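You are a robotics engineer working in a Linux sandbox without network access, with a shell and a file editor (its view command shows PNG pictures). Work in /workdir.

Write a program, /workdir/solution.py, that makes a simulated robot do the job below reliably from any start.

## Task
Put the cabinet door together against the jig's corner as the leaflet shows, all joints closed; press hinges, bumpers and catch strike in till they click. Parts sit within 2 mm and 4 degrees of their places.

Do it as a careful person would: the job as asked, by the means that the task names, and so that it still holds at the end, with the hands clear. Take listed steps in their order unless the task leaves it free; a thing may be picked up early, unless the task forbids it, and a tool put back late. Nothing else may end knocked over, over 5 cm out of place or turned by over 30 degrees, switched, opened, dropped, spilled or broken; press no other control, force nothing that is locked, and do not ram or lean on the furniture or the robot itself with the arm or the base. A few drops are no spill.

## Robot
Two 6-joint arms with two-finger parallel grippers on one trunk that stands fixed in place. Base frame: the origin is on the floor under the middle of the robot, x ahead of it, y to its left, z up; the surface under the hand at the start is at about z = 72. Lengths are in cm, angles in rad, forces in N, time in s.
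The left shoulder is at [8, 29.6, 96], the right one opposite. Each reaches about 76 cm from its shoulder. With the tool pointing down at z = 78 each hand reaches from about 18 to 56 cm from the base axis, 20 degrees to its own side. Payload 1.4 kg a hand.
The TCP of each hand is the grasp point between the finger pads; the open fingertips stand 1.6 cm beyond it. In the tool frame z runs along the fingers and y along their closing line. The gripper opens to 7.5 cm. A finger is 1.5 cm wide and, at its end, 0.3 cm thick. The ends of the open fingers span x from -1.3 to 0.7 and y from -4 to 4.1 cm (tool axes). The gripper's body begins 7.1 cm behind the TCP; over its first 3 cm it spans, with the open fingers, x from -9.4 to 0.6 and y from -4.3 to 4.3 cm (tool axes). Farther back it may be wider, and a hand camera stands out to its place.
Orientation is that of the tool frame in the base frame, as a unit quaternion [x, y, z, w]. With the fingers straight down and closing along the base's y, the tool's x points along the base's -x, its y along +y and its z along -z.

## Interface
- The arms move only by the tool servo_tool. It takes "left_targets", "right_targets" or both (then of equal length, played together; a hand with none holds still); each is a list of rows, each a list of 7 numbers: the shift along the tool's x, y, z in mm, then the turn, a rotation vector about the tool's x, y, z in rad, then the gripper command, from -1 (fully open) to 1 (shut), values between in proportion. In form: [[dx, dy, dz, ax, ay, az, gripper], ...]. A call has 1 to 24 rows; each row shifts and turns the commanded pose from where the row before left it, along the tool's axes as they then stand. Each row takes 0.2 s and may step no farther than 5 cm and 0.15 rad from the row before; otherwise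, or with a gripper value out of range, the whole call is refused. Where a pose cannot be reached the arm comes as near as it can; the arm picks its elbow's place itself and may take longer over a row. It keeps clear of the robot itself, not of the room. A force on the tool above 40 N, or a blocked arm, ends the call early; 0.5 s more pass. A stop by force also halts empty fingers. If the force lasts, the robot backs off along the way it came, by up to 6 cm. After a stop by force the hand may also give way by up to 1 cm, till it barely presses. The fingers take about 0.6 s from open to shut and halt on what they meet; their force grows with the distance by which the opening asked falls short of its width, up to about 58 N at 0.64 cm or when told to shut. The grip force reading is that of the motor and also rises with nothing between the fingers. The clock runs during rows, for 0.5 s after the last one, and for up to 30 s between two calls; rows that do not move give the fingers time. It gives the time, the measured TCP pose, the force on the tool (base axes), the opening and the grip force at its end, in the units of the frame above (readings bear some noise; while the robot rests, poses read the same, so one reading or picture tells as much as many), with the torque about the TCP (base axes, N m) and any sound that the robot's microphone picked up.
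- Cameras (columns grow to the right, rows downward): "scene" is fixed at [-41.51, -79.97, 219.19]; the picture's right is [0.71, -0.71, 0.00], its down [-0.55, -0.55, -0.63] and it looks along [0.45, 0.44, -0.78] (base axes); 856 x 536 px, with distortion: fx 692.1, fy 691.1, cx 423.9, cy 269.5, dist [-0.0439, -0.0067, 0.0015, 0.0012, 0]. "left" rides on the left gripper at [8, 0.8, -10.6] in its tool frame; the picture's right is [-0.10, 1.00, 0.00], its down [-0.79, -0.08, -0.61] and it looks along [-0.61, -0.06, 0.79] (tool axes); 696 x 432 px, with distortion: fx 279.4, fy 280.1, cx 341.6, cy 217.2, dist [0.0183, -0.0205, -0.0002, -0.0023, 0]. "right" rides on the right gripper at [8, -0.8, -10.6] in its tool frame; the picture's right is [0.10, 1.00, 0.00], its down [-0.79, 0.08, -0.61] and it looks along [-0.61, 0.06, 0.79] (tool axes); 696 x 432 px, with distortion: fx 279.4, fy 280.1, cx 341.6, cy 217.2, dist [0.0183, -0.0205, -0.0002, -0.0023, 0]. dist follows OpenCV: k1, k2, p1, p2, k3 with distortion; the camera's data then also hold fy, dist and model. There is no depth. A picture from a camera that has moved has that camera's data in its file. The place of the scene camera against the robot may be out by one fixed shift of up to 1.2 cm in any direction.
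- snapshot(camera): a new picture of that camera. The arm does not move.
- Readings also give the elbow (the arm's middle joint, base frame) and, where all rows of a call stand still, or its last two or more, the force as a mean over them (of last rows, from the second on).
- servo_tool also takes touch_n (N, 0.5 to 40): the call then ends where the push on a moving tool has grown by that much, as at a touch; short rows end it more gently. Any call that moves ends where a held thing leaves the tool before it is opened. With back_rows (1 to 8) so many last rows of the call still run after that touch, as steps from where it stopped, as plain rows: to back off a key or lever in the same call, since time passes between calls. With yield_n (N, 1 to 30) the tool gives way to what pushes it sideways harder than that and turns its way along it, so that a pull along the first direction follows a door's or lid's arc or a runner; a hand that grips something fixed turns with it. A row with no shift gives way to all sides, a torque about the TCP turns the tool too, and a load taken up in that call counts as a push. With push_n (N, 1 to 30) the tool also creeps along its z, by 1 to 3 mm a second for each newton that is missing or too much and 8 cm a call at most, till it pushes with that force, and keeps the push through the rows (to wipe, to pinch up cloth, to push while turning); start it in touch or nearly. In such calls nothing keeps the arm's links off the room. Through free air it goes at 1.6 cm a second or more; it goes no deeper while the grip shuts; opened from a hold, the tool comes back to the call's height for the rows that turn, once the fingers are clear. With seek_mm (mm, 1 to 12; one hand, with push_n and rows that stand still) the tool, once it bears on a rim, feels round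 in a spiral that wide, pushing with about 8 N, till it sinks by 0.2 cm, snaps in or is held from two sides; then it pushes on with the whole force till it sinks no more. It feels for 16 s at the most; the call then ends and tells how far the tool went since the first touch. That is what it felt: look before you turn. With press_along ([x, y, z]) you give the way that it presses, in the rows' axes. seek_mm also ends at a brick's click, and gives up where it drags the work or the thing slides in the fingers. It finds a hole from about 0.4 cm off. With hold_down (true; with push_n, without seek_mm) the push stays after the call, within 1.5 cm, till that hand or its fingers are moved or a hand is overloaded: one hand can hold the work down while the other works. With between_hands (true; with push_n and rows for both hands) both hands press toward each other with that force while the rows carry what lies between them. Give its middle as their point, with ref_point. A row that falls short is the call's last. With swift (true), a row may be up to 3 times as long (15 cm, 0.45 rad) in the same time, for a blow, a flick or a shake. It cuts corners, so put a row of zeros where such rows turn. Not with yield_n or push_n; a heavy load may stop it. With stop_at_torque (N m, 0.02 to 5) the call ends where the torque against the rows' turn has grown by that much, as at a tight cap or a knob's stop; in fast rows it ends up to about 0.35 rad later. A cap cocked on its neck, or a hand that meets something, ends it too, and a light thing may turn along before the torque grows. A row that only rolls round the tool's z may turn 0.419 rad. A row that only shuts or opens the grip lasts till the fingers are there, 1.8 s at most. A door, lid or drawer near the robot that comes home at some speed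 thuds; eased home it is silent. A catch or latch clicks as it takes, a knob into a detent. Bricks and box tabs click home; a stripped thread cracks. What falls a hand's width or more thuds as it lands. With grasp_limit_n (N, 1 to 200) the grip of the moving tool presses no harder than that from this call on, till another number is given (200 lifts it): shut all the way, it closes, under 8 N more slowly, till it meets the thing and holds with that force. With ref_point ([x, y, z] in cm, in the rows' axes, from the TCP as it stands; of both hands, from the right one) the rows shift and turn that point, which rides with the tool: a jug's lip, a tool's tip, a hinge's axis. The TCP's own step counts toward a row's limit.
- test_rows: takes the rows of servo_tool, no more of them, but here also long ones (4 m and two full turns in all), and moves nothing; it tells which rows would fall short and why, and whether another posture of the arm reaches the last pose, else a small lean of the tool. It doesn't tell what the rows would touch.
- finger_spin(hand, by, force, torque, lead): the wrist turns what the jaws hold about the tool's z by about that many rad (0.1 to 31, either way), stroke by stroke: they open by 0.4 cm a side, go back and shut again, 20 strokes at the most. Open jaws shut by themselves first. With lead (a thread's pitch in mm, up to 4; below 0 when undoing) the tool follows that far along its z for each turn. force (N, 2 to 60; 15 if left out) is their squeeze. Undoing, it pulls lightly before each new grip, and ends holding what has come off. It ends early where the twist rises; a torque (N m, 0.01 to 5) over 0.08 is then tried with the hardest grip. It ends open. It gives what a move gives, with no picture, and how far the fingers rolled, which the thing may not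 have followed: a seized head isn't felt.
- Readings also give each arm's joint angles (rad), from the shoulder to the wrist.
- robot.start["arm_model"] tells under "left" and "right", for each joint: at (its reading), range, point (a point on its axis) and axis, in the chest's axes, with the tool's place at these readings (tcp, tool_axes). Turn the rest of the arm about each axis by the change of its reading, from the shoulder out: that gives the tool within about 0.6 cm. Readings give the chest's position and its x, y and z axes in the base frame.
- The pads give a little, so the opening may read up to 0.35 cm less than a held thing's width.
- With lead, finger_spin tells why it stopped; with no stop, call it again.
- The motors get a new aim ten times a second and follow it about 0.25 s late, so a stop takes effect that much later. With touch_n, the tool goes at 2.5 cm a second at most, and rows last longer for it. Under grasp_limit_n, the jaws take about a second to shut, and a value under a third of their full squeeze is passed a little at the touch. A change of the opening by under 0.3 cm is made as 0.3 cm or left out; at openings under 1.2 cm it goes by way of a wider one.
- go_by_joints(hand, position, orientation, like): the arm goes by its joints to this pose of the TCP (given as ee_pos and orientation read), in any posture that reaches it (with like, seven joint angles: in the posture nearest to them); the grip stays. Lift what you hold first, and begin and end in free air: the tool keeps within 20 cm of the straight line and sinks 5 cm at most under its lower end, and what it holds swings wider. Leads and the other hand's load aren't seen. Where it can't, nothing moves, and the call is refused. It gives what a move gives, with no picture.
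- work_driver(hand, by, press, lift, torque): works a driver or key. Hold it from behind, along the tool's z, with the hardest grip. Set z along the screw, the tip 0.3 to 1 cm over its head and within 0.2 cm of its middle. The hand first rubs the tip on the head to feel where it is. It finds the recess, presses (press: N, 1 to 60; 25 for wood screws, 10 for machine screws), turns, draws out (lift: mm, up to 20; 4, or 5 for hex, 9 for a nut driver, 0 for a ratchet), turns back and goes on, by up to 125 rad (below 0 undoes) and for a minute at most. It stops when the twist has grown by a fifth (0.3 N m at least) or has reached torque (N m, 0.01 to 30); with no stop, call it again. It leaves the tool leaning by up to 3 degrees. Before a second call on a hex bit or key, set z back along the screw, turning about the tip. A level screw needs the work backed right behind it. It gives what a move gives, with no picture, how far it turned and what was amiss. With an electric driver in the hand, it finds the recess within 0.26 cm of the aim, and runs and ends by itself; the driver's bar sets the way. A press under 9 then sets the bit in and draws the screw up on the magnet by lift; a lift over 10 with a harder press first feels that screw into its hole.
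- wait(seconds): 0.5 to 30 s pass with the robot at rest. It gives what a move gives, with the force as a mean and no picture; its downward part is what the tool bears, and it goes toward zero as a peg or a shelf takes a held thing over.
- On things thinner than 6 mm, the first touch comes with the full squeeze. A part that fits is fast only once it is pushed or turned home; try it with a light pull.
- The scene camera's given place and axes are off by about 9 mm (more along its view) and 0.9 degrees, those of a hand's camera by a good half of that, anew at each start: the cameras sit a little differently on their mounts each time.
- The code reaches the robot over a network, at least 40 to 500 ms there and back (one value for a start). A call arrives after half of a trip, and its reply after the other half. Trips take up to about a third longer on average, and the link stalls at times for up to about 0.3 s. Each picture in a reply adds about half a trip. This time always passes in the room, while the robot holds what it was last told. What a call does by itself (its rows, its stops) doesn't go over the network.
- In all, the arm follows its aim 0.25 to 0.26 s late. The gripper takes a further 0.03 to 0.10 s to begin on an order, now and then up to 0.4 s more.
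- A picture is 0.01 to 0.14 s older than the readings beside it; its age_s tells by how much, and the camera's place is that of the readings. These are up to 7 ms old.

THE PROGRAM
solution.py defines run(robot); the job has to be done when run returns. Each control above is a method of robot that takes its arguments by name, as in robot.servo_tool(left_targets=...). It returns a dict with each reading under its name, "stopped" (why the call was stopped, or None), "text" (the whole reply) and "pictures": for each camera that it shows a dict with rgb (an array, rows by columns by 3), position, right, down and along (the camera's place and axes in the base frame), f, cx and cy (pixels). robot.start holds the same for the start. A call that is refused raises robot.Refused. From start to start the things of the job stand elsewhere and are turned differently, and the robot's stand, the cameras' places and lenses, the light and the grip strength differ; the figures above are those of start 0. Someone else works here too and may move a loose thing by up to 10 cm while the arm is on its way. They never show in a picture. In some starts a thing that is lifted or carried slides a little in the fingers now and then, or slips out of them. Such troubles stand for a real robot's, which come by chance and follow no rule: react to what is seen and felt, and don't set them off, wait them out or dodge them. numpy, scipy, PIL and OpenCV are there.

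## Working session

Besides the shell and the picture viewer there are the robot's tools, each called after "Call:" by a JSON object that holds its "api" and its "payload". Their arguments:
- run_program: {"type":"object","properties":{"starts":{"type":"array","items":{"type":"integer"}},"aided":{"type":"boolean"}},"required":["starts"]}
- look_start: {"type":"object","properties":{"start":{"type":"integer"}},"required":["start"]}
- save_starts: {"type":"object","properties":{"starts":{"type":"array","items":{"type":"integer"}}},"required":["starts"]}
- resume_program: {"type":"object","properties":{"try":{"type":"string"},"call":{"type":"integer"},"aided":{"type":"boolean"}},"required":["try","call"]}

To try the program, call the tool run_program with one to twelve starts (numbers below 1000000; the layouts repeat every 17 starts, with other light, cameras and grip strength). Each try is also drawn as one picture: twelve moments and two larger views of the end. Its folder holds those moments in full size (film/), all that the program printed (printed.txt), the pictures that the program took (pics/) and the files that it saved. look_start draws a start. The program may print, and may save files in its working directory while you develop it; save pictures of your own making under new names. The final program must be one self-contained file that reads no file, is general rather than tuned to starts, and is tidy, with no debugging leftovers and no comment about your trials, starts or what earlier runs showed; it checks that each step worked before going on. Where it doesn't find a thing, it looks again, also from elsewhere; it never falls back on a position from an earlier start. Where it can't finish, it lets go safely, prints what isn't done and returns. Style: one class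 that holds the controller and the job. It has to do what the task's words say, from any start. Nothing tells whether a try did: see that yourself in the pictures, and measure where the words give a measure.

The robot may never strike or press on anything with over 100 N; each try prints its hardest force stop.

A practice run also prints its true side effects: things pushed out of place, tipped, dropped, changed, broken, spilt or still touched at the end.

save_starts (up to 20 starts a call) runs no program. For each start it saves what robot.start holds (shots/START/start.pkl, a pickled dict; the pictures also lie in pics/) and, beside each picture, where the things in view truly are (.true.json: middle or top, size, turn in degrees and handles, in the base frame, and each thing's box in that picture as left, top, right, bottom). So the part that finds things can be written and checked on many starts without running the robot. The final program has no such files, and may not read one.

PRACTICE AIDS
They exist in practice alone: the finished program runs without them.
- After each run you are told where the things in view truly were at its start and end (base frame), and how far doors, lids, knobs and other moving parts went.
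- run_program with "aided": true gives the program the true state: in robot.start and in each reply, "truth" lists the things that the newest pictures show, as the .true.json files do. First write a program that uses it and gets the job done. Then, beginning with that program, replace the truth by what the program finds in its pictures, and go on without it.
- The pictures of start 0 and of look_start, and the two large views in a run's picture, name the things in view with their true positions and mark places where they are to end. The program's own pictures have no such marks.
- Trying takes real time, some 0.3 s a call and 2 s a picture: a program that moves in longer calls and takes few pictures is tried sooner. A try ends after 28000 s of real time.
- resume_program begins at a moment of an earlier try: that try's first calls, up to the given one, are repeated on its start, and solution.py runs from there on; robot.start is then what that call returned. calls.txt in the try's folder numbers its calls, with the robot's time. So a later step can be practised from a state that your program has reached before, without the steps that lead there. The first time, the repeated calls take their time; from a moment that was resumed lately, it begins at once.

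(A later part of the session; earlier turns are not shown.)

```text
[2264]   fit catch stile 0.86 0.86 [-0.04 -0.02  0.   -0.    0.    0.  ] [-20.24 -14.06   0.99]
[2264]  push catch stile [1. 0. 0.] left cost 3.0 tool [ 0.25  0.07 -0.97] [-0.26  0.97 -0.  ] aside 0 travel -0.01
[2280]  pushed [-0.16 -0.03  0.07  0.    0.01 -0.  ]
[2286]   anchor 0.61 [-0.09 -0.06 -0.03 -0.04 -0.13  0.11]
[2286]   slid 0.46>0.47 [ 0.    0.03  0.    0.   -0.    0.  ]
[2286]   fit catch stile 0.46 0.46 [ 0.06  0.03  0.   -0.   -0.   -0.02] [-20.17 -14.03   0.95]
[2298]   anchor 0.87 [-0.07  0.06 -0.05 -0.14  0.19  0.11]
[2298]   anchor 0.88 [ 0.09 -0.05 -0.03 -0.07  0.11  0.2 ]
[2298]   slid 0.60>0.80 [ 0.05 -0.46 -0.31 -0.   -0.03 -0.  ]
[2298]   fit catch stile 0.8 0.6 [ 0.   -0.53 -0.31 -0.   -0.03 -0.01] [-20.23 -14.59   0.64]
[2298] FAILED RuntimeError("the catch stile doesn't lie flat")
[2311]   anchor 0.89 [-0.06  0.04  0.03 -0.18  0.11  0.1 ]
[2311]   anchor 0.88 [ 0.08 -0.07 -0.03 -0.05  0.11  0.23]
[2311]   fit catch stile 0.87 0.87 [-0.    0.06  0.   -0.    0.   -0.  ] [-20.24 -14.53   0.64]
[2311] FAILED RuntimeError("the catch stile doesn't lie flat")
Not done: the frame's joints don't stay closed. Still to be fitted: nothing.
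CHECKPOINT x call 1087 t 2314.3
  cpu 320 rss 323
   hinge stile [ -2.74 -14.04   0.95] z [0. 0. 1.] yaw 90
   catch stile [-20.24 -14.53   0.64] z [-0.06 -0.    1.  ] yaw 90
   rail [-11.5   -2.5    0.95] z [0. 0. 1.] yaw 90
   plank [-11.58 -14.     0.92] z [0. 0. 1.] yaw 90
   plank [ -7.25 -14.     0.92] z [0. 0. 1.] yaw 90
   plank [-15.9  -14.     0.92] z [0. 0. 1.] yaw 90
   block [  5.87 -44.49   0.15] z [0. 0. 1.] yaw 89
   hinge [-2.24 -6.04  4.6 ] z [0. 0. 1.] yaw 90
   hinge [ -2.26 -22.04   4.6 ] z [0. 0. 1.] yaw 90
   bumper [-21.23  -3.02   1.64] z [-0.06 -0.    1.  ] yaw 90
   bumper [-21.38 -26.02   1.61] z [-0.06 -0.    1.  ] yaw 90
   catch strike [-21.3  -14.52   1.63] z [-0.06 -0.    1.  ] yaw 90
   rail [-11.5  -25.6    0.95] z [0. 0. 1.] yaw -90
CHECKPOINT end call 1088 t 2315.8
  cpu 320 rss 323








































END cpu 320 wall 6534 home hcrppphhbbcr

start 77: the program ran to its end; ended at 2617 s after 1179 calls; force stops 3, the hardest at 46 N; side effects: none; picture: runs/041_start77/film.png
truly, at the start (base frame, cm): hinge stile middle [40.8, 43.7, 72.9], turned 1.0 degrees; catch stile middle [37.7, 35.6, 72.9], turned -2.0 degrees; door rail middle [33.8, 55.5, 72.9], turned -98.0 degrees; door rail middle [64.4, 51.9, 72.9], turned -78.0 degrees; door plank middle [34.4, -7.0, 73.2], turned -2.0 degrees; door plank middle [37.7, -14.6, 73.2], turned 3.0 degrees; door plank middle [36.4, -21.6, 73.2], turned -3.0 degrees; cup hinge middle [39.7, -31.4, 73.1], turned 96.0 degrees; cup hinge middle [62.6, -27.7, 73.1], turned -107.0 degrees; press-in bumper middle [47.7, 17.8, 73.3], turned -167.0 degrees; catch strike middle [67.3, -20.1, 72.9], turned -62.0 degrees; press-in bumper middle [68.1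, -15.2, 72.7], turned -122.0 degrees; door leaflet middle [63.4, 17.5, 85.3], turned -90.0 degrees
truly, at the end (base frame, cm): hinge stile middle [49.0, 15.0, 73.5], turned -90.0 degrees; catch stile middle [31.5, 15.0, 73.5], turned -90.0 degrees; door rail middle [40.2, 26.5, 73.5], turned -90.0 degrees; door rail middle [40.2, 3.4, 73.5], turned 90.0 degrees; door plank middle [44.8, 15.0, 73.5], turned 90.0 degrees; door plank middle [40.3, 15.0, 73.5], turned 90.0 degrees; door plank middle [35.9, 15.1, 73.5], turned 90.0 degrees; cup hinge middle [49.5, 7.0, 77.3], turned -90.0 degrees; cup hinge middle [49.5, 23.0, 77.3], turned -90.0 degrees; press-in bumper middle [30.5, 26.5, 74.6], turned 119.0 degrees; catch strike middle [30.5, 15.0, 74.5], turned 13.0 degrees; press-in bumper middle [30.5, 3.5, 74.6], turned -67.0 degrees; leg socket middle [32.5, -52.5, 74.0], turned -85.0 degrees; leg socket middle [32.5, -43.5, 74.0], turned -97.0 degrees; leg socket middle [41.5, -52.5, 74.0], turned -93.0 degrees; leg socket middle [41.5, -43.5, 74.0], turned -82.0 degrees
 0.01 0.25] [-0.2, -0.4, 7.5]
  [2461.2] TEXT heard: snap
[2461]  press 12 [ 0.13 -0.07  0.12] [0.7, 0.8, 14.5]
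CHECKPOINT h5 call 1116 t 2467.4
  cpu 335 rss 457
[2491]   anchor 0.80 [-0.22 -0.14  0.21 -0.04  0.18 -0.11]
[2491]   anchor 0.80 [ 0.04  0.08 -0.09  0.15  0.04  0.11]
[2491]   slid 0.41>0.64 [-0.28 -0.03  0.27  0.    0.26 -0.01]
[2491]   fit catch stile 0.64 0.41 [-0.   -0.14  0.27  0.01  0.26 -0.  ] [-20.41 -14.07   1.22]
[2491] FAILED RuntimeError("the catch stile doesn't lie flat")
[2504]   anchor 0.85 [-0.03  0.11 -0.11 -0.06  0.11  0.13]
[2504]   anchor 0.95 [-0.01 -0.05 -0.01  0.02  0.03  0.01]
[2504]   slid 0.48>0.96 [ 0.07  0.22 -0.34 -0.   -0.28  0.  ]
[2504]   fit catch stile 0.96 0.48 [ 0.13  0.09 -0.34 -0.   -0.28 -0.  ] [-20.28 -13.98   0.88]
[2504]  push hinge stile [0. 1. 0.] left cost 3.5 tool [ 0.26 -0.   -0.97] [-0.  1. -0.] aside 0 travel 0.00
[2535]  pushed [-0.12 -0.04 -0.37 -0.01 -0.   -0.  ]
[2542]   anchor 0.79 [-0.01 -0.04  0.04 -0.06  0.11  0.23]
[2542]   fit hinge stile 0.84 0.84 [ 0.05  0.    0.    0.    0.   -0.  ] [ -2.7  -14.     0.95]
[2542]  push catch stile [0. 1. 0.] left cost 3.5 tool [-0.26 -0.   -0.97] [-0.  1. -0.] aside 0 travel -0.02
[2559]  pushed [ 0.12 -0.19  0.03 -0.01 -0.01 -0.  ]
[2566]   anchor 0.55 [-0.06 -0.02  0.02  0.09 -0.04 -0.04]
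[2566]   fit catch stile 0.86 0.86 [-0.   -0.05  0.   -0.   -0.    0.  ] [-20.28 -14.03   0.88]
[2566]  push catch stile [1. 0. 0.] left cost 3.6 tool [ 0.26 -0.25 -0.93] [-0.    0.97 -0.26] aside 0 travel 0.03
[2585]  pushed [ 0.03  0.   -0.02  0.    0.01  0.  ]
[2591]   anchor 0.81 [ 0.04 -0.01 -0.1  -0.1  -0.01  0.08]
[2591]   fit catch stile 0.81 0.81 [-0.04 -0.12  0.   -0.   -0.   -0.  ] [-20.29 -14.15   0.95]
[2606]   anchor 0.88 [-0.08  0.08  0.03 -0.35 -0.13 -0.08]
[2606]   anchor 0.65 [ 0.05 -0.03  0.12 -0.19 -0.06  0.06]
[2606]   fit rail 0.78 0.78 [-0.04  0.    0.    0.    0.    0.  ] [-11.54 -25.6    0.95]
[2606] SEATED hinge stile [ 0.05  0.    0.    0.    0.   -0.26]
[2606] SEATED hinge stile [ 0.05  0.    0.    0.    0.   -0.26]
[2606] SEATED rail [-0.04  0.    0.    0.    0.    0.07]
[2606] SEATED rail [-0.04  0.    0.    0.    0.    0.07]
[2606] SEATED catch stile [-0.04 -0.15  0.    0.31 -0.73 -0.09]
[2606] SEATED catch stile [-0.04 -0.15  0.    0.31 -0.73 -0.09]
The door is together, and its hardware has clicked in.
CHECKPOINT end call 1177 t 2609.6
  cpu 350 rss 457








































END cpu 350 wall 6941 home hcrpprhhbbcp

start 78: the program ran to its end; ended at 1304 s after 708 calls; force stops 0; side effects: none; picture: runs/041_start78/film.png
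truly, at the start (base frame, cm): hinge stile middle [44.9, 49.9, 72.9], turned -2.0 degrees; catch stile middle [42.8, 40.2, 72.9], turned 1.0 degrees; door rail middle [36.5, 60.8, 72.9], turned -86.0 degrees; door rail middle [54.2, 58.0, 72.9], turned -86.0 degrees; door plank middle [38.0, -2.1, 73.2], turned 4.0 degrees; door plank middle [41.3, -10.3, 73.2], turned 0.0 degrees; door plank middle [42.1, -17.7, 73.2], turned 1.0 degrees; cup hinge middle [67.0, -14.8, 73.1], turned -151.0 degrees; cup hinge middle [46.9, -28.0, 73.1], turned -10.0 degrees; press-in bumper middle [59.8, -22.1, 72.7], turned 166.0 degrees; catch strike middle [58.1, -8.0, 72.9], turned 46.0 degrees; press-in bumper middle [48.8, 8.5, 73.3], turned 174.0 degrees; leg socket middle [37.5, -38.5, 74.0], turned -97.0 degrees; leg socket middle [37.5, -47.5, 74.0], turned -85.0 degrees; leg socket middle [46.5, -38.5, 74.0], turned -82.0 degrees; leg socket middle [46.5, -47.5, 74.0], turned -93.0 degrees
truly, at the end (base frame, cm): hinge stile middle [54.0, 20.0, 73.5], turned -90.0 degrees; catch stile middle [42.8, 40.2, 72.9], turned 1.0 degrees; door rail middle [45.2, 31.5, 73.5], turned 90.0 degrees; door rail middle [54.2, 58.0, 72.9], turned -86.0 degrees; door plank middle [49.6, 19.3, 73.5], turned 90.0 degrees; door plank middle [41.3, -10.3, 73.2], turned 0.0 degrees; door plank middle [42.1, -17.7, 73.2], turned 1.0 degrees; cup hinge middle [67.0, -14.8, 73.1], turned -151.0 degrees; cup hinge middle [46.9, -28.0, 73.1], turned -10.0 degrees; press-in bumper middle [59.8, -22.1, 72.7], turned 166.0 degrees; catch strike middle [58.1, -8.0, 72.9], turned 46.0 degrees; press-in bumper middle [45.0, 56.7, 72.7], turned -150.0 degrees; leg socket middle [37.5, -47.5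, 74.0], turned -85.0 degrees; leg socket middle [37.5, -38.5, 74.0], turned -97.0 degrees; leg socket middle [46.5, -47.5, 74.0], turned -93.0 degrees; leg socket middle [46.5, -38.5, 74.0], turned -82.0 degrees
ravel 0.69
[1234]  pushed [-0.3  -0.69 -0.17 -0.02  0.01 -0.01]
[1239]   anchor 0.81 [ 0.05 -0.01  0.12  0.28  0.23 -0.24]
[1239]   fit plank 0.83 0.83 [-0.05  0.05  0.    0.    0.    0.  ] [ -7.19 -14.65   0.92]
[1239]  push plank [1. 0. 0.] left cost 2.7 tool [ 0.25  0.07 -0.97] [-0.26  0.97 -0.  ] aside 0 travel -0.06
[1258]   anchor 0.82 [ 0.04 -0.03  0.02 -0.08  0.27  0.05]
[1260]   short 0.11 [ 0.03 -0.03  0.02]
[1262]   short 0.10 [-0.04  0.01 -0.  ]
[1263]   short -0.02 [ 0.01 -0.02 -0.01]
[1268]   anchor 0.87 [ 0.04 -0.11  0.07 -0.15  0.18 -0.29]
[1268]   fit plank 0.67 0.67 [-0.18  0.01  0.    0.    0.   -0.03] [ -7.37 -14.64   0.92]
[1268] SEATED plank [-0.12 -0.64  0.    0.    0.   -1.33]
[1279]   anchor 0.93 [-0.02 -0.06 -0.02 -0.01  0.43 -0.08]
[1279]   anchor 0.92 [ 0.01 -0.05  0.08 -0.18  0.28 -0.16]
[1279]   fit plank 0.94 0.94 [ 0.19 -0.    0.    0.    0.    0.03] [ -7.18 -14.64   0.92]
[1279] SEATED plank [ 0.07 -0.64  0.    0.    0.    0.17]
[1279] FAILED RuntimeError("the plank doesn't go home")
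[1289] again plank 0.57 [ -7.29 -14.77   0.4 ]
[1289] find plank 0.69 [ -7.43 -14.8    0.02] [0.32 0.   0.95]
[1289] find plank 0.26 [-7.41 -5.55  0.09] [ 0.31 -0.01  0.95]
[1289] find plank 0.26 [-7.25 -9.96  1.43] [-0.34  0.    0.94]
[1289] find plank 0.25 [ -7.49 -19.17   0.29] [0.33 0.05 0.94]
[1289]  loosen [inf inf inf inf inf inf] []
[1289] FAILED RuntimeError('no hand gets at the plank')
Not done: no hand gets at the plank. Still to be fitted: catch stile, rail, plank, plank, plank, hinge, hinge, bumper, bumper, catch strike.
CHECKPOINT x call 704 t 1292.6
  cpu 232 rss 294
   hinge stile [ -2.75 -14.     0.95] z [0. 0. 1.] yaw 90
   catch stile [-13.86   6.28   0.35] z [0. 0. 1.] yaw -179
   rail [-2.65 23.69  0.35] z [0. 0. 1.] yaw 93
   plank [-14.62 -51.67   0.89] z [ 0.01 -0.01  1.  ] yaw -178
   plank [-15.36 -44.3    0.73] z [ 0.01 -0.01  1.  ] yaw 0
   block [  5.83 -44.49   0.15] z [0. 0. 1.] yaw 90
   hinge [ 10.14 -48.65   0.89] z [-0.49  0.84 -0.23] yaw 30
   hinge [ -9.75 -61.74   0.9 ] z [-0.19 -0.95 -0.26] yaw 169
   bumper [-11.49  22.96   0.1 ] z [-0.5   0.87  0.  ] yaw 30
   bumper [  3.12 -55.92   0.24] z [ 0.95 -0.3   0.  ] yaw -108
   catch strike [  1.37 -41.83   0.47] z [0. 0. 1.] yaw 87
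   rail [-11.5   -2.5    0.95] z [0. 0. 1.] yaw 90
   plank [ -7.43 -14.8    1.02] z [0.32 0.   0.95] yaw 90
CHECKPOINT end call 705 t 1293.8
  cpu 232 rss 294








































END cpu 232 wall 3612 home hr

start 79: the program ran to its end; ended at 2310 s after 1166 calls; force stops 1, the hardest at 46 N; side effects: none; picture: runs/041_start79/film.png
truly, at the start (base frame, cm): hinge stile middle [39.7, 49.9, 72.9], turned 0.0 degrees; catch stile middle [33.3, 42.4, 72.9], turned 1.0 degrees; door rail middle [27.5, 59.2, 72.9], turned -91.0 degrees; door rail middle [51.5, 60.2, 72.9], turned -79.0 degrees; door plank middle [31.0, -0.7, 73.2], turned 0.0 degrees; door plank middle [29.7, -8.0, 73.2], turned 7.0 degrees; door plank middle [29.7, -21.0, 72.9], turned 6.0 degrees; cup hinge middle [52.5, -19.4, 73.1], turned 109.0 degrees; cup hinge middle [62.9, -12.1, 73.1], turned 101.0 degrees; press-in bumper middle [45.7, 20.8, 73.3], turned -127.0 degrees; catch strike middle [41.1, 26.4, 73.5], turned -163.0 degrees; press-in bumper middle [61.8, -19.8, 72.7], turned -53.0 degrees; cabinet leg middle [45.2, -36.2, 75.7], turned -90.0 degrees; cabinet leg middle [45.2, -42.6, 75.7], turned -90.0 degrees; cabinet leg middle [45.2, -29.8, 75.7], turned -90.0 degrees; leg socket middle [36.5, -38.5, 74.0], turned -82.0 degrees
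truly, at the end (base frame, cm): hinge stile middle [44.0, 20.0, 73.5], turned -90.0 degrees; catch stile middle [26.5, 20.0, 73.5], turned -90.0 degrees; door rail middle [35.2, 31.5, 73.5], turned -90.0 degrees; door rail middle [35.2, 8.6, 73.5], turned 90.0 degrees; door plank middle [35.3, 20.1, 73.5], turned -90.0 degrees; door plank middle [39.8, 20.1, 73.5], turned -90.0 degrees; door plank middle [30.9, 20.1, 73.5], turned -90.0 degrees; cup hinge middle [44.5, 28.0, 77.3], turned -90.0 degrees; cup hinge middle [44.5, 12.0, 77.3], turned -90.0 degrees; press-in bumper middle [25.5, 31.5, 74.6], turned 61.0 degrees; press-in bumper middle [25.5, 8.5, 74.6], turned -18.0 degrees; leg socket middle [27.5, -47.5, 74.0], turned -85.0 degrees; leg socket middle [36.5, -47.5, 74.0], turned -93.0 degrees; leg socket middle [27.5, -38.5, 74.0], turned -97.0 degrees; leg socket middle [36.5, -38.5, 74.0], turned -82.0 degrees; cabinet leg middle [45.2, -49.0, 75.7], turned -90.0 degrees
05] [0.7, 1.7, 20.7]
[2177]  press 24 [-0.   -0.09 -0.06] [-0.6, -1.1, 25.5]
[2179]  press 30 [ 0.02 -0.33 -0.4 ] [-1.1, -1.1, 29.1]
  [2179.9] TEXT heard: snap | stopped in row 2 (right hand): the force on the tool passed its limit at 46 N (the readings are from after the stop); the commanded pose is now the measured one
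[2180] STOPPED stopped in row 2 (right hand): the force on the tool passed its limit at 46 N (the readings are from after the stop); the commanded pose is now the measured one
[2181]  jab [-0.12 -0.04  0.11] [-0.7, 0.4, -1.2]
CHECKPOINT h5 call 1106 t 2185.6
  cpu 371 rss 441
[2205]   anchor 0.76 [-0.04  0.05 -0.05  0.02  0.04  0.04]
[2205]   anchor 0.93 [ 0.03  0.13 -0.    0.05 -0.01  0.11]
[2205]   fit catch stile 0.98 0.98 [-0.08 -0.03  0.    0.    0.   -0.02] [-20.43 -14.02   0.95]
[2205]  push hinge stile [0. 1. 0.] left cost 3.0 tool [ 0.5  -0.   -0.87] [-0.  1. -0.] aside 0 travel 0.00
[2236]  pushed [ 0.04 -0.13 -0.1  -0.01  0.   -0.  ]
[2242]   anchor 0.90 [-0.01 -0.05 -0.02  0.02 -0.2  -0.24]
[2242]   fit hinge stile 0.84 0.84 [ 0.03 -0.    0.    0.    0.   -0.  ] [ -2.72 -14.     0.95]
[2242]  push catch stile [0. 1. 0.] left cost 3.4 tool [-0.5  -0.   -0.87] [-0.  1. -0.] aside 0 travel 0.02
[2260]  pushed [ 0.2  -0.17 -0.06 -0.01 -0.01 -0.  ]
[2266]   anchor 0.93 [ 0.01 -0.02  0.   -0.06 -0.01 -0.06]
[2266]   fit catch stile 0.89 0.89 [ 0.09 -0.03  0.    0.    0.    0.  ] [-20.34 -14.05   0.95]
[2266]  push catch stile [1. 0. 0.] left cost 6.1 tool [ 0. -0. -1.] [-0.  1. -0.] aside 0 travel 0.09
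[2283]  pushed [-0.12 -0.03 -0.   -0.    0.01  0.  ]
[2288]   anchor 0.59 [-0.02 -0.06 -0.05 -0.31 -0.17 -0.02]
[2288]   fit catch stile 0.93 0.93 [0.13 0.05 0.   0.   0.   0.01] [-20.21 -14.     0.95]
[2301]   anchor 0.95 [-0.04 -0.06 -0.01 -0.17  0.02 -0.1 ]
[2301]   anchor 0.89 [ 0.06  0.06  0.01 -0.14 -0.06 -0.11]
[2301]   fit rail 0.95 0.95 [0.04 0.11 0.   0.   0.   0.  ] [-11.46 -25.49   0.95]
[2301] SEATED hinge stile [ 0.03 -0.    0.    0.    0.   -0.12]
[2301] SEATED hinge stile [ 0.03 -0.    0.    0.    0.   -0.12]
[2301] SEATED rail [0.04 0.11 0.   0.   0.   0.1 ]
[2301] SEATED rail [0.04 0.11 0.   0.   0.   0.1 ]
[2301] SEATED catch stile [ 0.04 -0.    0.    0.    0.   -0.19]
[2301] SEATED catch stile [ 0.04 -0.    0.    0.    0.   -0.19]
The door is together, and its hardware has clicked in.
CHECKPOINT end call 1164 t 2303.5
  cpu 383 rss 441








































END cpu 384 wall 6558 home hcrrpphhbbcp

start 80: the program ran to its end; ended at 2019 s after 1077 calls; force stops 0; side effects: none; picture: runs/041_start80/film.png
truly, at the start (base frame, cm): hinge stile middle [43.5, 39.0, 72.9], turned 1.0 degrees; catch stile middle [36.9, 29.5, 72.9], turned -1.0 degrees; door rail middle [31.5, 47.2, 72.9], turned 89.0 degrees; door rail middle [53.4, 48.1, 72.9], turned 74.0 degrees; door plank middle [42.4, -11.8, 73.2], turned -3.0 degrees; door plank middle [34.4, -19.8, 73.2], turned 6.0 degrees; door plank middle [34.8, -31.7, 72.9], turned -11.0 degrees; cup hinge middle [60.5, -11.9, 73.3], turned -149.0 degrees; cup hinge middle [62.0, -30.0, 73.1], turned -175.0 degrees; press-in bumper middle [50.4, -30.3, 72.7], turned -73.0 degrees; catch strike middle [44.3, 6.0, 73.5], turned 123.0 degrees; press-in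 bumper middle [50.5, -9.2, 72.7], turned 89.0 degrees; leg socket middle [32.5, -48.5, 74.0], turned -97.0 degrees; leg socket middle [41.5, -48.5, 74.0], turned -82.0 degrees; leg socket middle [32.5, -57.5, 74.0], turned -85.0 degrees; leg socket middle [41.5, -57.5, 74.0], turned -93.0 degrees
truly, at the end (base frame, cm): hinge stile middle [49.0, 10.0, 73.5], turned -90.0 degrees; catch stile middle [31.5, 10.0, 73.5], turned -90.0 degrees; door rail middle [40.2, 21.5, 73.5], turned -90.0 degrees; door rail middle [40.2, -1.4, 73.5], turned 90.0 degrees; door plank middle [44.7, 10.0, 73.5], turned 91.0 degrees; door plank middle [35.8, 10.1, 73.5], turned 91.0 degrees; door plank middle [40.2, 10.0, 73.5], turned 91.0 degrees; cup hinge middle [49.5, 2.0, 77.3], turned -90.0 degrees; cup hinge middle [49.5, 18.0, 77.3], turned -90.0 degrees; press-in bumper middle [30.5, -1.5, 74.6], turned -45.0 degrees; catch strike middle [30.5, 10.0, 74.5], turned 75.0 degrees; press-in bumper middle [30.5, 21.5, 74.6], turned 65.0 degrees; leg socket middle [32.5, -48.5, 74.0], turned -97.0 degrees; leg socket middle [32.5, -57.5, 74.0], turned -85.0 degrees; leg socket middle [41.5, -48.5, 74.0], turned -82.0 degrees; leg socket middle [41.5, -57.5, 74.0], turned -93.0 degrees
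fit bumper 0.85 0.64 [ 0.07  0.25 -0.02  0.    0.    0.  ] [-21.12 -25.14   1.88]
[1902]  press 6 [0.07 0.11 0.26] [-1.3, -1.0, 9.5]
  [1903.0] TEXT heard: snap
[1903]  press 12 [0.05 0.15 0.13] [-0.7, 0.4, 15.3]
CHECKPOINT h5 call 1023 t 1908.0
  cpu 349 rss 420
[1914] restless 0.1
[1920]   anchor 0.93 [ 0.08  0.08  0.14  0.01  0.73 -0.29]
[1920]   anchor 0.95 [ 0.08  0.12  0.05 -0.16  0.72 -0.34]
[1920]   fit catch stile 0.96 0.96 [ 0.01 -0.1   0.    0.    0.   -0.  ] [-20.2  -13.98   0.95]
[1920]  push hinge stile [0. 1. 0.] right cost 3.1 tool [ 0.18  0.18 -0.97] [-0.71  0.71 -0.  ] aside 0 travel 0.00
[1935]  pushed [ 0.21  0.18  0.11  0.   -0.   -0.  ]
[1940]   anchor 0.88 [ 0.07  0.05  0.05 -0.04 -0.04 -0.03]
[1940]   fit hinge stile 0.78 0.78 [-0.05 -0.    0.    0.    0.    0.  ] [ -2.8  -14.     0.95]
[1940]  push catch stile [0. 1. 0.] right cost 2.7 tool [-0.07  0.25 -0.97] [-0.97 -0.26 -0.  ] aside 0 travel -0.02
[1954]  pushed [ 0.25 -0.01  0.15 -0.01  0.   -0.01]
[1959]   anchor 0.79 [ 0.02 -0.01  0.22 -0.39  0.61 -0.18]
[1959]   fit catch stile 0.77 0.77 [ 0.02  0.03  0.    0.    0.   -0.  ] [-20.18 -13.96   0.95]
[1959]  push catch stile [1. 0. 0.] right cost 6.5 tool [ 0.25 -0.07 -0.97] [-0.26 -0.97 -0.  ] aside 0 travel -0.07
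[1975]  pushed [ 0.08 -0.05  0.11 -0.01  0.    0.  ]
[1981]   anchor 0.55 [-0.07  0.12  0.15 -0.19  0.07 -0.52]
[1981]   slid 0.57>0.59 [ 0.02 -1.81  0.    0.    0.   -0.  ]
[1981]   fit catch stile 0.57 0.57 [ 0.14 -0.03  0.    0.    0.    0.01] [-20.03 -13.98   0.95]
[1999]   anchor 0.89 [ 0.13  0.1   0.09 -0.12  0.45 -0.18]
[1999]   anchor 0.81 [ 0.02  0.02 -0.15  0.01  0.07 -0.06]
[1999]   fit catch stile 0.98 0.98 [-0.02 -0.03  0.    0.    0.    0.  ] [-20.2  -13.99   0.95]
[2010]   anchor 0.96 [ 0.03 -0.04  0.04 -0.14  0.01  0.06]
[2010]   anchor 0.89 [-0.    0.02 -0.01  0.01 -0.03 -0.02]
[2010]   fit rail 0.95 0.95 [-0.02  0.12  0.    0.    0.    0.  ] [-11.52 -25.48   0.95]
[2010] SEATED hinge stile [-0.05 -0.    0.    0.    0.    0.25]
[2010] SEATED hinge stile [-0.05 -0.    0.    0.    0.    0.25]
[2010] SEATED rail [-0.02  0.12  0.    0.    0.    0.06]
[2010] SEATED rail [-0.02  0.12  0.    0.    0.    0.06]
[2010] SEATED catch stile [0.05 0.01 0.   0.   0.   0.06]
[2010] SEATED catch stile [0.05 0.01 0.   0.   0.   0.06]
The door is together, and its hardware has clicked in.
CHECKPOINT end call 1075 t 2012.4
  cpu 364 rss 420








































END cpu 364 wall 6059 home hcrrppphbchb

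start 81: the program ran to its end; ended at 1763 s after 969 calls; force stops 1, the hardest at 45 N; side effects: none; picture: runs/041_start81/film.png
truly, at the start (base frame, cm): hinge stile middle [37.0, 38.8, 72.9], turned 3.0 degrees; catch stile middle [37.2, 30.6, 72.9], turned -1.0 degrees; door rail middle [31.1, 47.9, 72.9], turned -94.0 degrees; door rail middle [49.1, 49.0, 72.9], turned -85.0 degrees; door plank middle [35.0, -13.4, 73.2], turned 0.0 degrees; door plank middle [35.5, -19.7, 73.2], turned 0.0 degrees; door plank middle [36.9, -30.6, 73.0], turned -2.0 degrees; cup hinge middle [51.4, -19.2, 73.1], turned 23.0 degrees; cup hinge middle [65.1, -30.7, 73.1], turned -54.0 degrees; press-in bumper middle [56.2, -33.9, 72.7], turned -99.0 degrees; catch strike middle [43.5, -40.4, 72.9], turned 73.0 degrees; press-in bumper middle [60.4, -18.4, 72.7], turned -141.0 degrees; leg socket middle [32.5, -48.5, 74.0], turned -97.0 degrees; leg socket middle [41.5, -48.5, 74.0], turned -82.0 degrees; leg socket middle [32.5, -57.5, 74.0], turned -85.0 degrees; leg socket middle [41.5, -57.5, 74.0], turned -93.0 degrees
truly, at the end (base frame, cm): hinge stile middle [49.0, 10.0, 73.5], turned -90.0 degrees; catch stile middle [31.5, 10.0, 73.5], turned -90.0 degrees; door rail middle [40.2, 21.5, 73.5], turned -90.0 degrees; door rail middle [40.2, -1.4, 73.5], turned 90.0 degrees; door plank middle [35.8, 10.1, 73.5], turned 90.0 degrees; door plank middle [44.7, 10.0, 73.5], turned 90.0 degrees; door plank middle [40.2, 10.1, 73.5], turned 90.0 degrees; cup hinge middle [49.5, 18.0, 77.3], turned -90.0 degrees; cup hinge middle [49.4, 2.0, 77.3], turned -90.0 degrees; press-in bumper middle [56.2, -33.9, 72.7], turned -99.0 degrees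; catch strike middle [42.6, -38.1, 72.9], turned 50.0 degrees; press-in bumper middle [60.4, -18.4, 72.7], turned -141.0 degrees; leg socket middle [32.5, -48.5, 74.0], turned -97.0 degrees; leg socket middle [32.5, -57.5, 74.0], turned -85.0 degrees; leg socket middle [41.5, -48.5, 74.0], turned -82.0 degrees; leg socket middle [41.5, -57.5, 74.0], turned -93.0 degrees
[-0.33 -0.34  0.03]
[1629]  swept [ 0.02 -0.3  -0.04]
[1632]  swept [ 1.   -0.38 -0.04]
[1632] FAILED RuntimeError("the catch strike doesn't go into its hole")
[1651] OFF [-1.12  2.53  0.07 -0.08 -0.    0.63] True
[1655] OFF [-0.98  2.56 -0.12 -0.08 -0.01  0.63] True
[1660] OFF [-1.17  2.55 -0.17 -0.08 -0.    0.63] True
[1660] FAILED RuntimeError("the right hand doesn't get where it is sent")
[1667] OFF [-1.12  2.6  -0.16 -0.07 -0.    0.63] True
[1672] OFF [-1.08  2.53 -0.14 -0.08 -0.    0.63] True
[1676] OFF [-1.03  2.51 -0.15 -0.08 -0.01  0.63] True
[1677] FAILED RuntimeError("the right hand doesn't get where it is sent")
[1684] OFF [-1.16  2.54 -0.26 -0.08 -0.    0.63] True
[1689] OFF [-1.12  2.53 -0.16 -0.08 -0.    0.63] True
[1693] OFF [-0.9   2.47 -0.11 -0.09 -0.01  0.63] True
[1694] FAILED RuntimeError("the right hand doesn't get where it is sent")
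[1701] OFF [-1.13  2.56 -0.17 -0.08 -0.    0.63] True
[1705] OFF [-1.02  2.54 -0.06 -0.08 -0.    0.63] True
[1710] OFF [-1.17  2.62 -0.18 -0.08 -0.    0.63] True
[1710] FAILED RuntimeError("the right hand doesn't get where it is sent")
[1718] OFF [-1.18  2.58 -0.25 -0.08 -0.    0.63] True
[1722] OFF [-1.07  2.57 -0.14 -0.08 -0.    0.63] True
[1726] OFF [-1.13  2.58 -0.15 -0.08 -0.    0.63] True
[1727] FAILED RuntimeError("the right hand doesn't get where it is sent")
Not done: the right hand doesn't get where it is sent. Still to be fitted: bumper, bumper, catch strike.
CHECKPOINT x call 949 t 1728.3
  cpu 272 rss 238
   hinge stile [ -2.75 -14.     0.95] z [0. 0. 1.] yaw 90
   catch stile [-20.22 -13.95   0.95] z [0. 0. 1.] yaw 90
   rail [-11.5   -2.5    0.95] z [0. 0. 1.] yaw 90
   rail [-11.5  -25.6    0.95] z [0. 0. 1.] yaw -90
   plank [-15.9  -14.     0.92] z [0. 0. 1.] yaw 90
   plank [ -7.25 -14.     0.92] z [0. 0. 1.] yaw 90
   plank [-11.58 -14.     0.92] z [0. 0. 1.] yaw 90
   block [  5.8  -44.44   0.15] z [0. 0. 1.] yaw 90
   hinge [ -2.26 -22.     4.6 ] z [0. 0. 1.] yaw 90
   bumper [  4.56 -57.79   0.11] z [0.14 0.99 0.  ] yaw -8
   bumper [  8.71 -42.38  -0.06] z [0.74 0.67 0.  ] yaw -48
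   catch strike [ -9.42 -61.91   3.3 ] z [-0.03  0.07  1.  ] yaw 130
   hinge [-2.26 -6.    4.6 ] z [0. 0. 1.] yaw 90
[1735] OFF [-1.14  2.56 -0.22 -0.08 -0.    0.63] True
[1740] OFF [-1.1   2.53 -0.18 -0.08 -0.    0.63] True
[1744] OFF [-1.05  2.54 -0.11 -0.08 -0.    0.63] True
CHECKPOINT end call 967 t 1755.9
  cpu 273 rss 238








































END cpu 274 wall 5334 home hcrrppphh

start 83: the program ran to its end; ended at 2592 s after 1405 calls; force stops 0; side effects: pd bumper1 is still touched; picture: runs/041_start83/film.png
truly, at the start (base frame, cm): hinge stile middle [39.9, 51.1, 72.9], turned 0.0 degrees; catch stile middle [38.1, 40.7, 72.9], turned 6.0 degrees; door rail middle [30.0, 59.5, 72.9], turned -98.0 degrees; door rail middle [50.9, 60.8, 72.9], turned 77.0 degrees; door plank middle [36.5, -3.4, 73.2], turned 0.0 degrees; door plank middle [36.5, -10.5, 73.2], turned -1.0 degrees; door plank middle [34.7, -17.5, 73.2], turned 2.0 degrees; cup hinge middle [66.4, -18.9, 73.1], turned -69.0 degrees; cup hinge middle [36.2, -27.6, 73.1], turned -151.0 degrees; press-in bumper middle [54.0, -1.9, 72.7], turned -46.0 degrees; catch strike middle [49.7, -7.3, 72.9], turned 100.0 degrees; press-in bumper middle [34.4, 17.0, 73.3], turned -112.0 degrees; leg socket middle [32.5, -38.5, 74.0], turned -97.0 degrees; leg socket middle [41.5, -38.5, 74.0], turned -82.0 degrees; leg socket middle [32.5, -47.5, 74.0], turned -85.0 degrees; leg socket middle [41.5, -47.5, 74.0], turned -93.0 degrees
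truly, at the end (base frame, cm): hinge stile middle [49.0, 20.0, 73.5], turned -90.0 degrees; catch stile middle [31.5, 20.0, 73.5], turned -90.0 degrees; door rail middle [40.2, 31.5, 73.5], turned -90.0 degrees; door rail middle [40.2, 8.6, 73.5], turned 90.0 degrees; door plank middle [35.9, 20.1, 73.5], turned -90.0 degrees; door plank middle [44.8, 20.1, 73.5], turned -90.0 degrees; door plank middle [40.3, 20.1, 73.5], turned 90.0 degrees; cup hinge middle [49.5, 12.0, 77.3], turned -90.0 degrees; cup hinge middle [49.5, 28.0, 77.3], turned -91.0 degrees; press-in bumper middle [30.8, 8.6, 75.5], turned -29.0 degrees; catch strike middle [30.5, 20.0, 74.5], turned 100.0 degrees; press-in bumper middle [30.5, 31.5, 74.6], turned 31.0 degrees; door leaflet middle [64.0, 23.7, 85.3], turned -90.0 degrees
mper 0.7 0.62 [-0.27 -0.38  0.    0.    0.   -0.02] [-16.62 -46.51   0.1 ]
[2533]  ground 0.15919316730807398
[2534]   fit bumper 0.69 0.62 [ 0.04  0.07 -0.02  0.    0.    0.02] [-16.58 -46.44   0.24]
[2543]  closed 1.25 [ 0.07  0.01 -0.06  0.   -0.   -0.  ]
[2546]   fit bumper 0.34 0.47 [ 0.1  -0.12 -0.    0.01  0.01 -0.  ] [-16.61 -46.54   4.15]
[2546]  in hand True 1.25 [1.21 0.02 1.01]
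[2557]   anchor 0.82 [ 0.05 -0.07  0.01 -0.46  0.68 -0.16]
[2557]   fit catch stile 0.79 0.79 [ 0.13  0.44  0.    0.    0.   -0.  ] [-20.23 -13.63   0.95]
[2560]   fit bumper 0.59 0.68 [ 0.01  0.01 -0.01  0.02  0.   -0.  ] [-21.45 -25.67   5.04]
[2560]  in hand True 1.25 [1.2  0.01 1.04]
[2570]   fit catch stile 0.83 0.83 [ 0.05 -0.06 -0.01 -0.01  0.01 -0.  ] [-20.19 -13.68   0.94]
[2570]   fit bumper 0.63 0.66 [-0.1   0.39  0.    0.    0.    0.  ] [-21.17 -25.03   2.92]
[2570]  at [ 0.18 -0.05  0.  ] way [0.26 0.97 0.  ] turn [ 1.93 -1.38  0.39]
[2576]  touched 0 [-0.31 -0.06 -0.01]
[2580]  swept [ 0.71 -0.3  -0.01]
[2581]   fit catch stile 0.88 0.88 [ 0.01 -0.18  0.04 -0.01  0.01 -0.  ] [-20.22 -13.81   0.99]
[2581]  at [ 0.84 -0.29 -0.05] way [0.26 0.97 0.  ] turn [ 0.51 -0.68 -0.06]
[2586]  touched 0 [-0.33  0.28 -0.02]
[2591]  swept [ 0.74 -0.06 -0.06]
Traceback (most recent call last):
  File "/workdir/dev/devrun.py", line 93, in whole
    try: j.run()
         ~~~~~^^
  File "/workdir/dev/door.py", line 2236, in run
    self.fit_hardware()
    ~~~~~~~~~~~~~~~~~^^
  File "/workdir/dev/door.py", line 2181, in fit_hardware
    self.attempt(self.mount, *fittings[-1])
    ~~~~~~~~~~~~^^^^^^^^^^^^^^^^^^^^^^^^^^^
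  File "/workdir/dev/door.py", line 2089, in attempt
    return step(thing, *details)
  File "/workdir/dev/door.py", line 2147, in mount
    self.insert(step, stile, seat)
    ~~~~~~~~~~~^^^^^^^^^^^^^^^^^^^
  File "/workdir/dev/door.py", line 1854, in insert
    view = self.snapshot(arm)
  File "/workdir/dev/devrun.py", line 66, in s
    v=snap(self,arm)
  File "/workdir/dev/door.py", line 1316, in snapshot
    self.rest(arm)
    ~~~~~~~~~^^^^^
  File "/workdir/dev/door.py", line 1309, in rest
    self.read(self.robot.wait(seconds=0.5))
              ~~~~~~~~~~~~~~~^^^^^^^^^^^^^
  File "/workdir/dev/devrun.py", line 17, in g
    if time.time()-T0>LIMIT[0]: LIMIT[0]=1e9; raise Late
                                              ^^^^^^^^^^
devrun.Late
CHECKPOINT crash call 1405 t 2591.8








































END cpu 343 wall 7507 home hcrrpphhbcp
```

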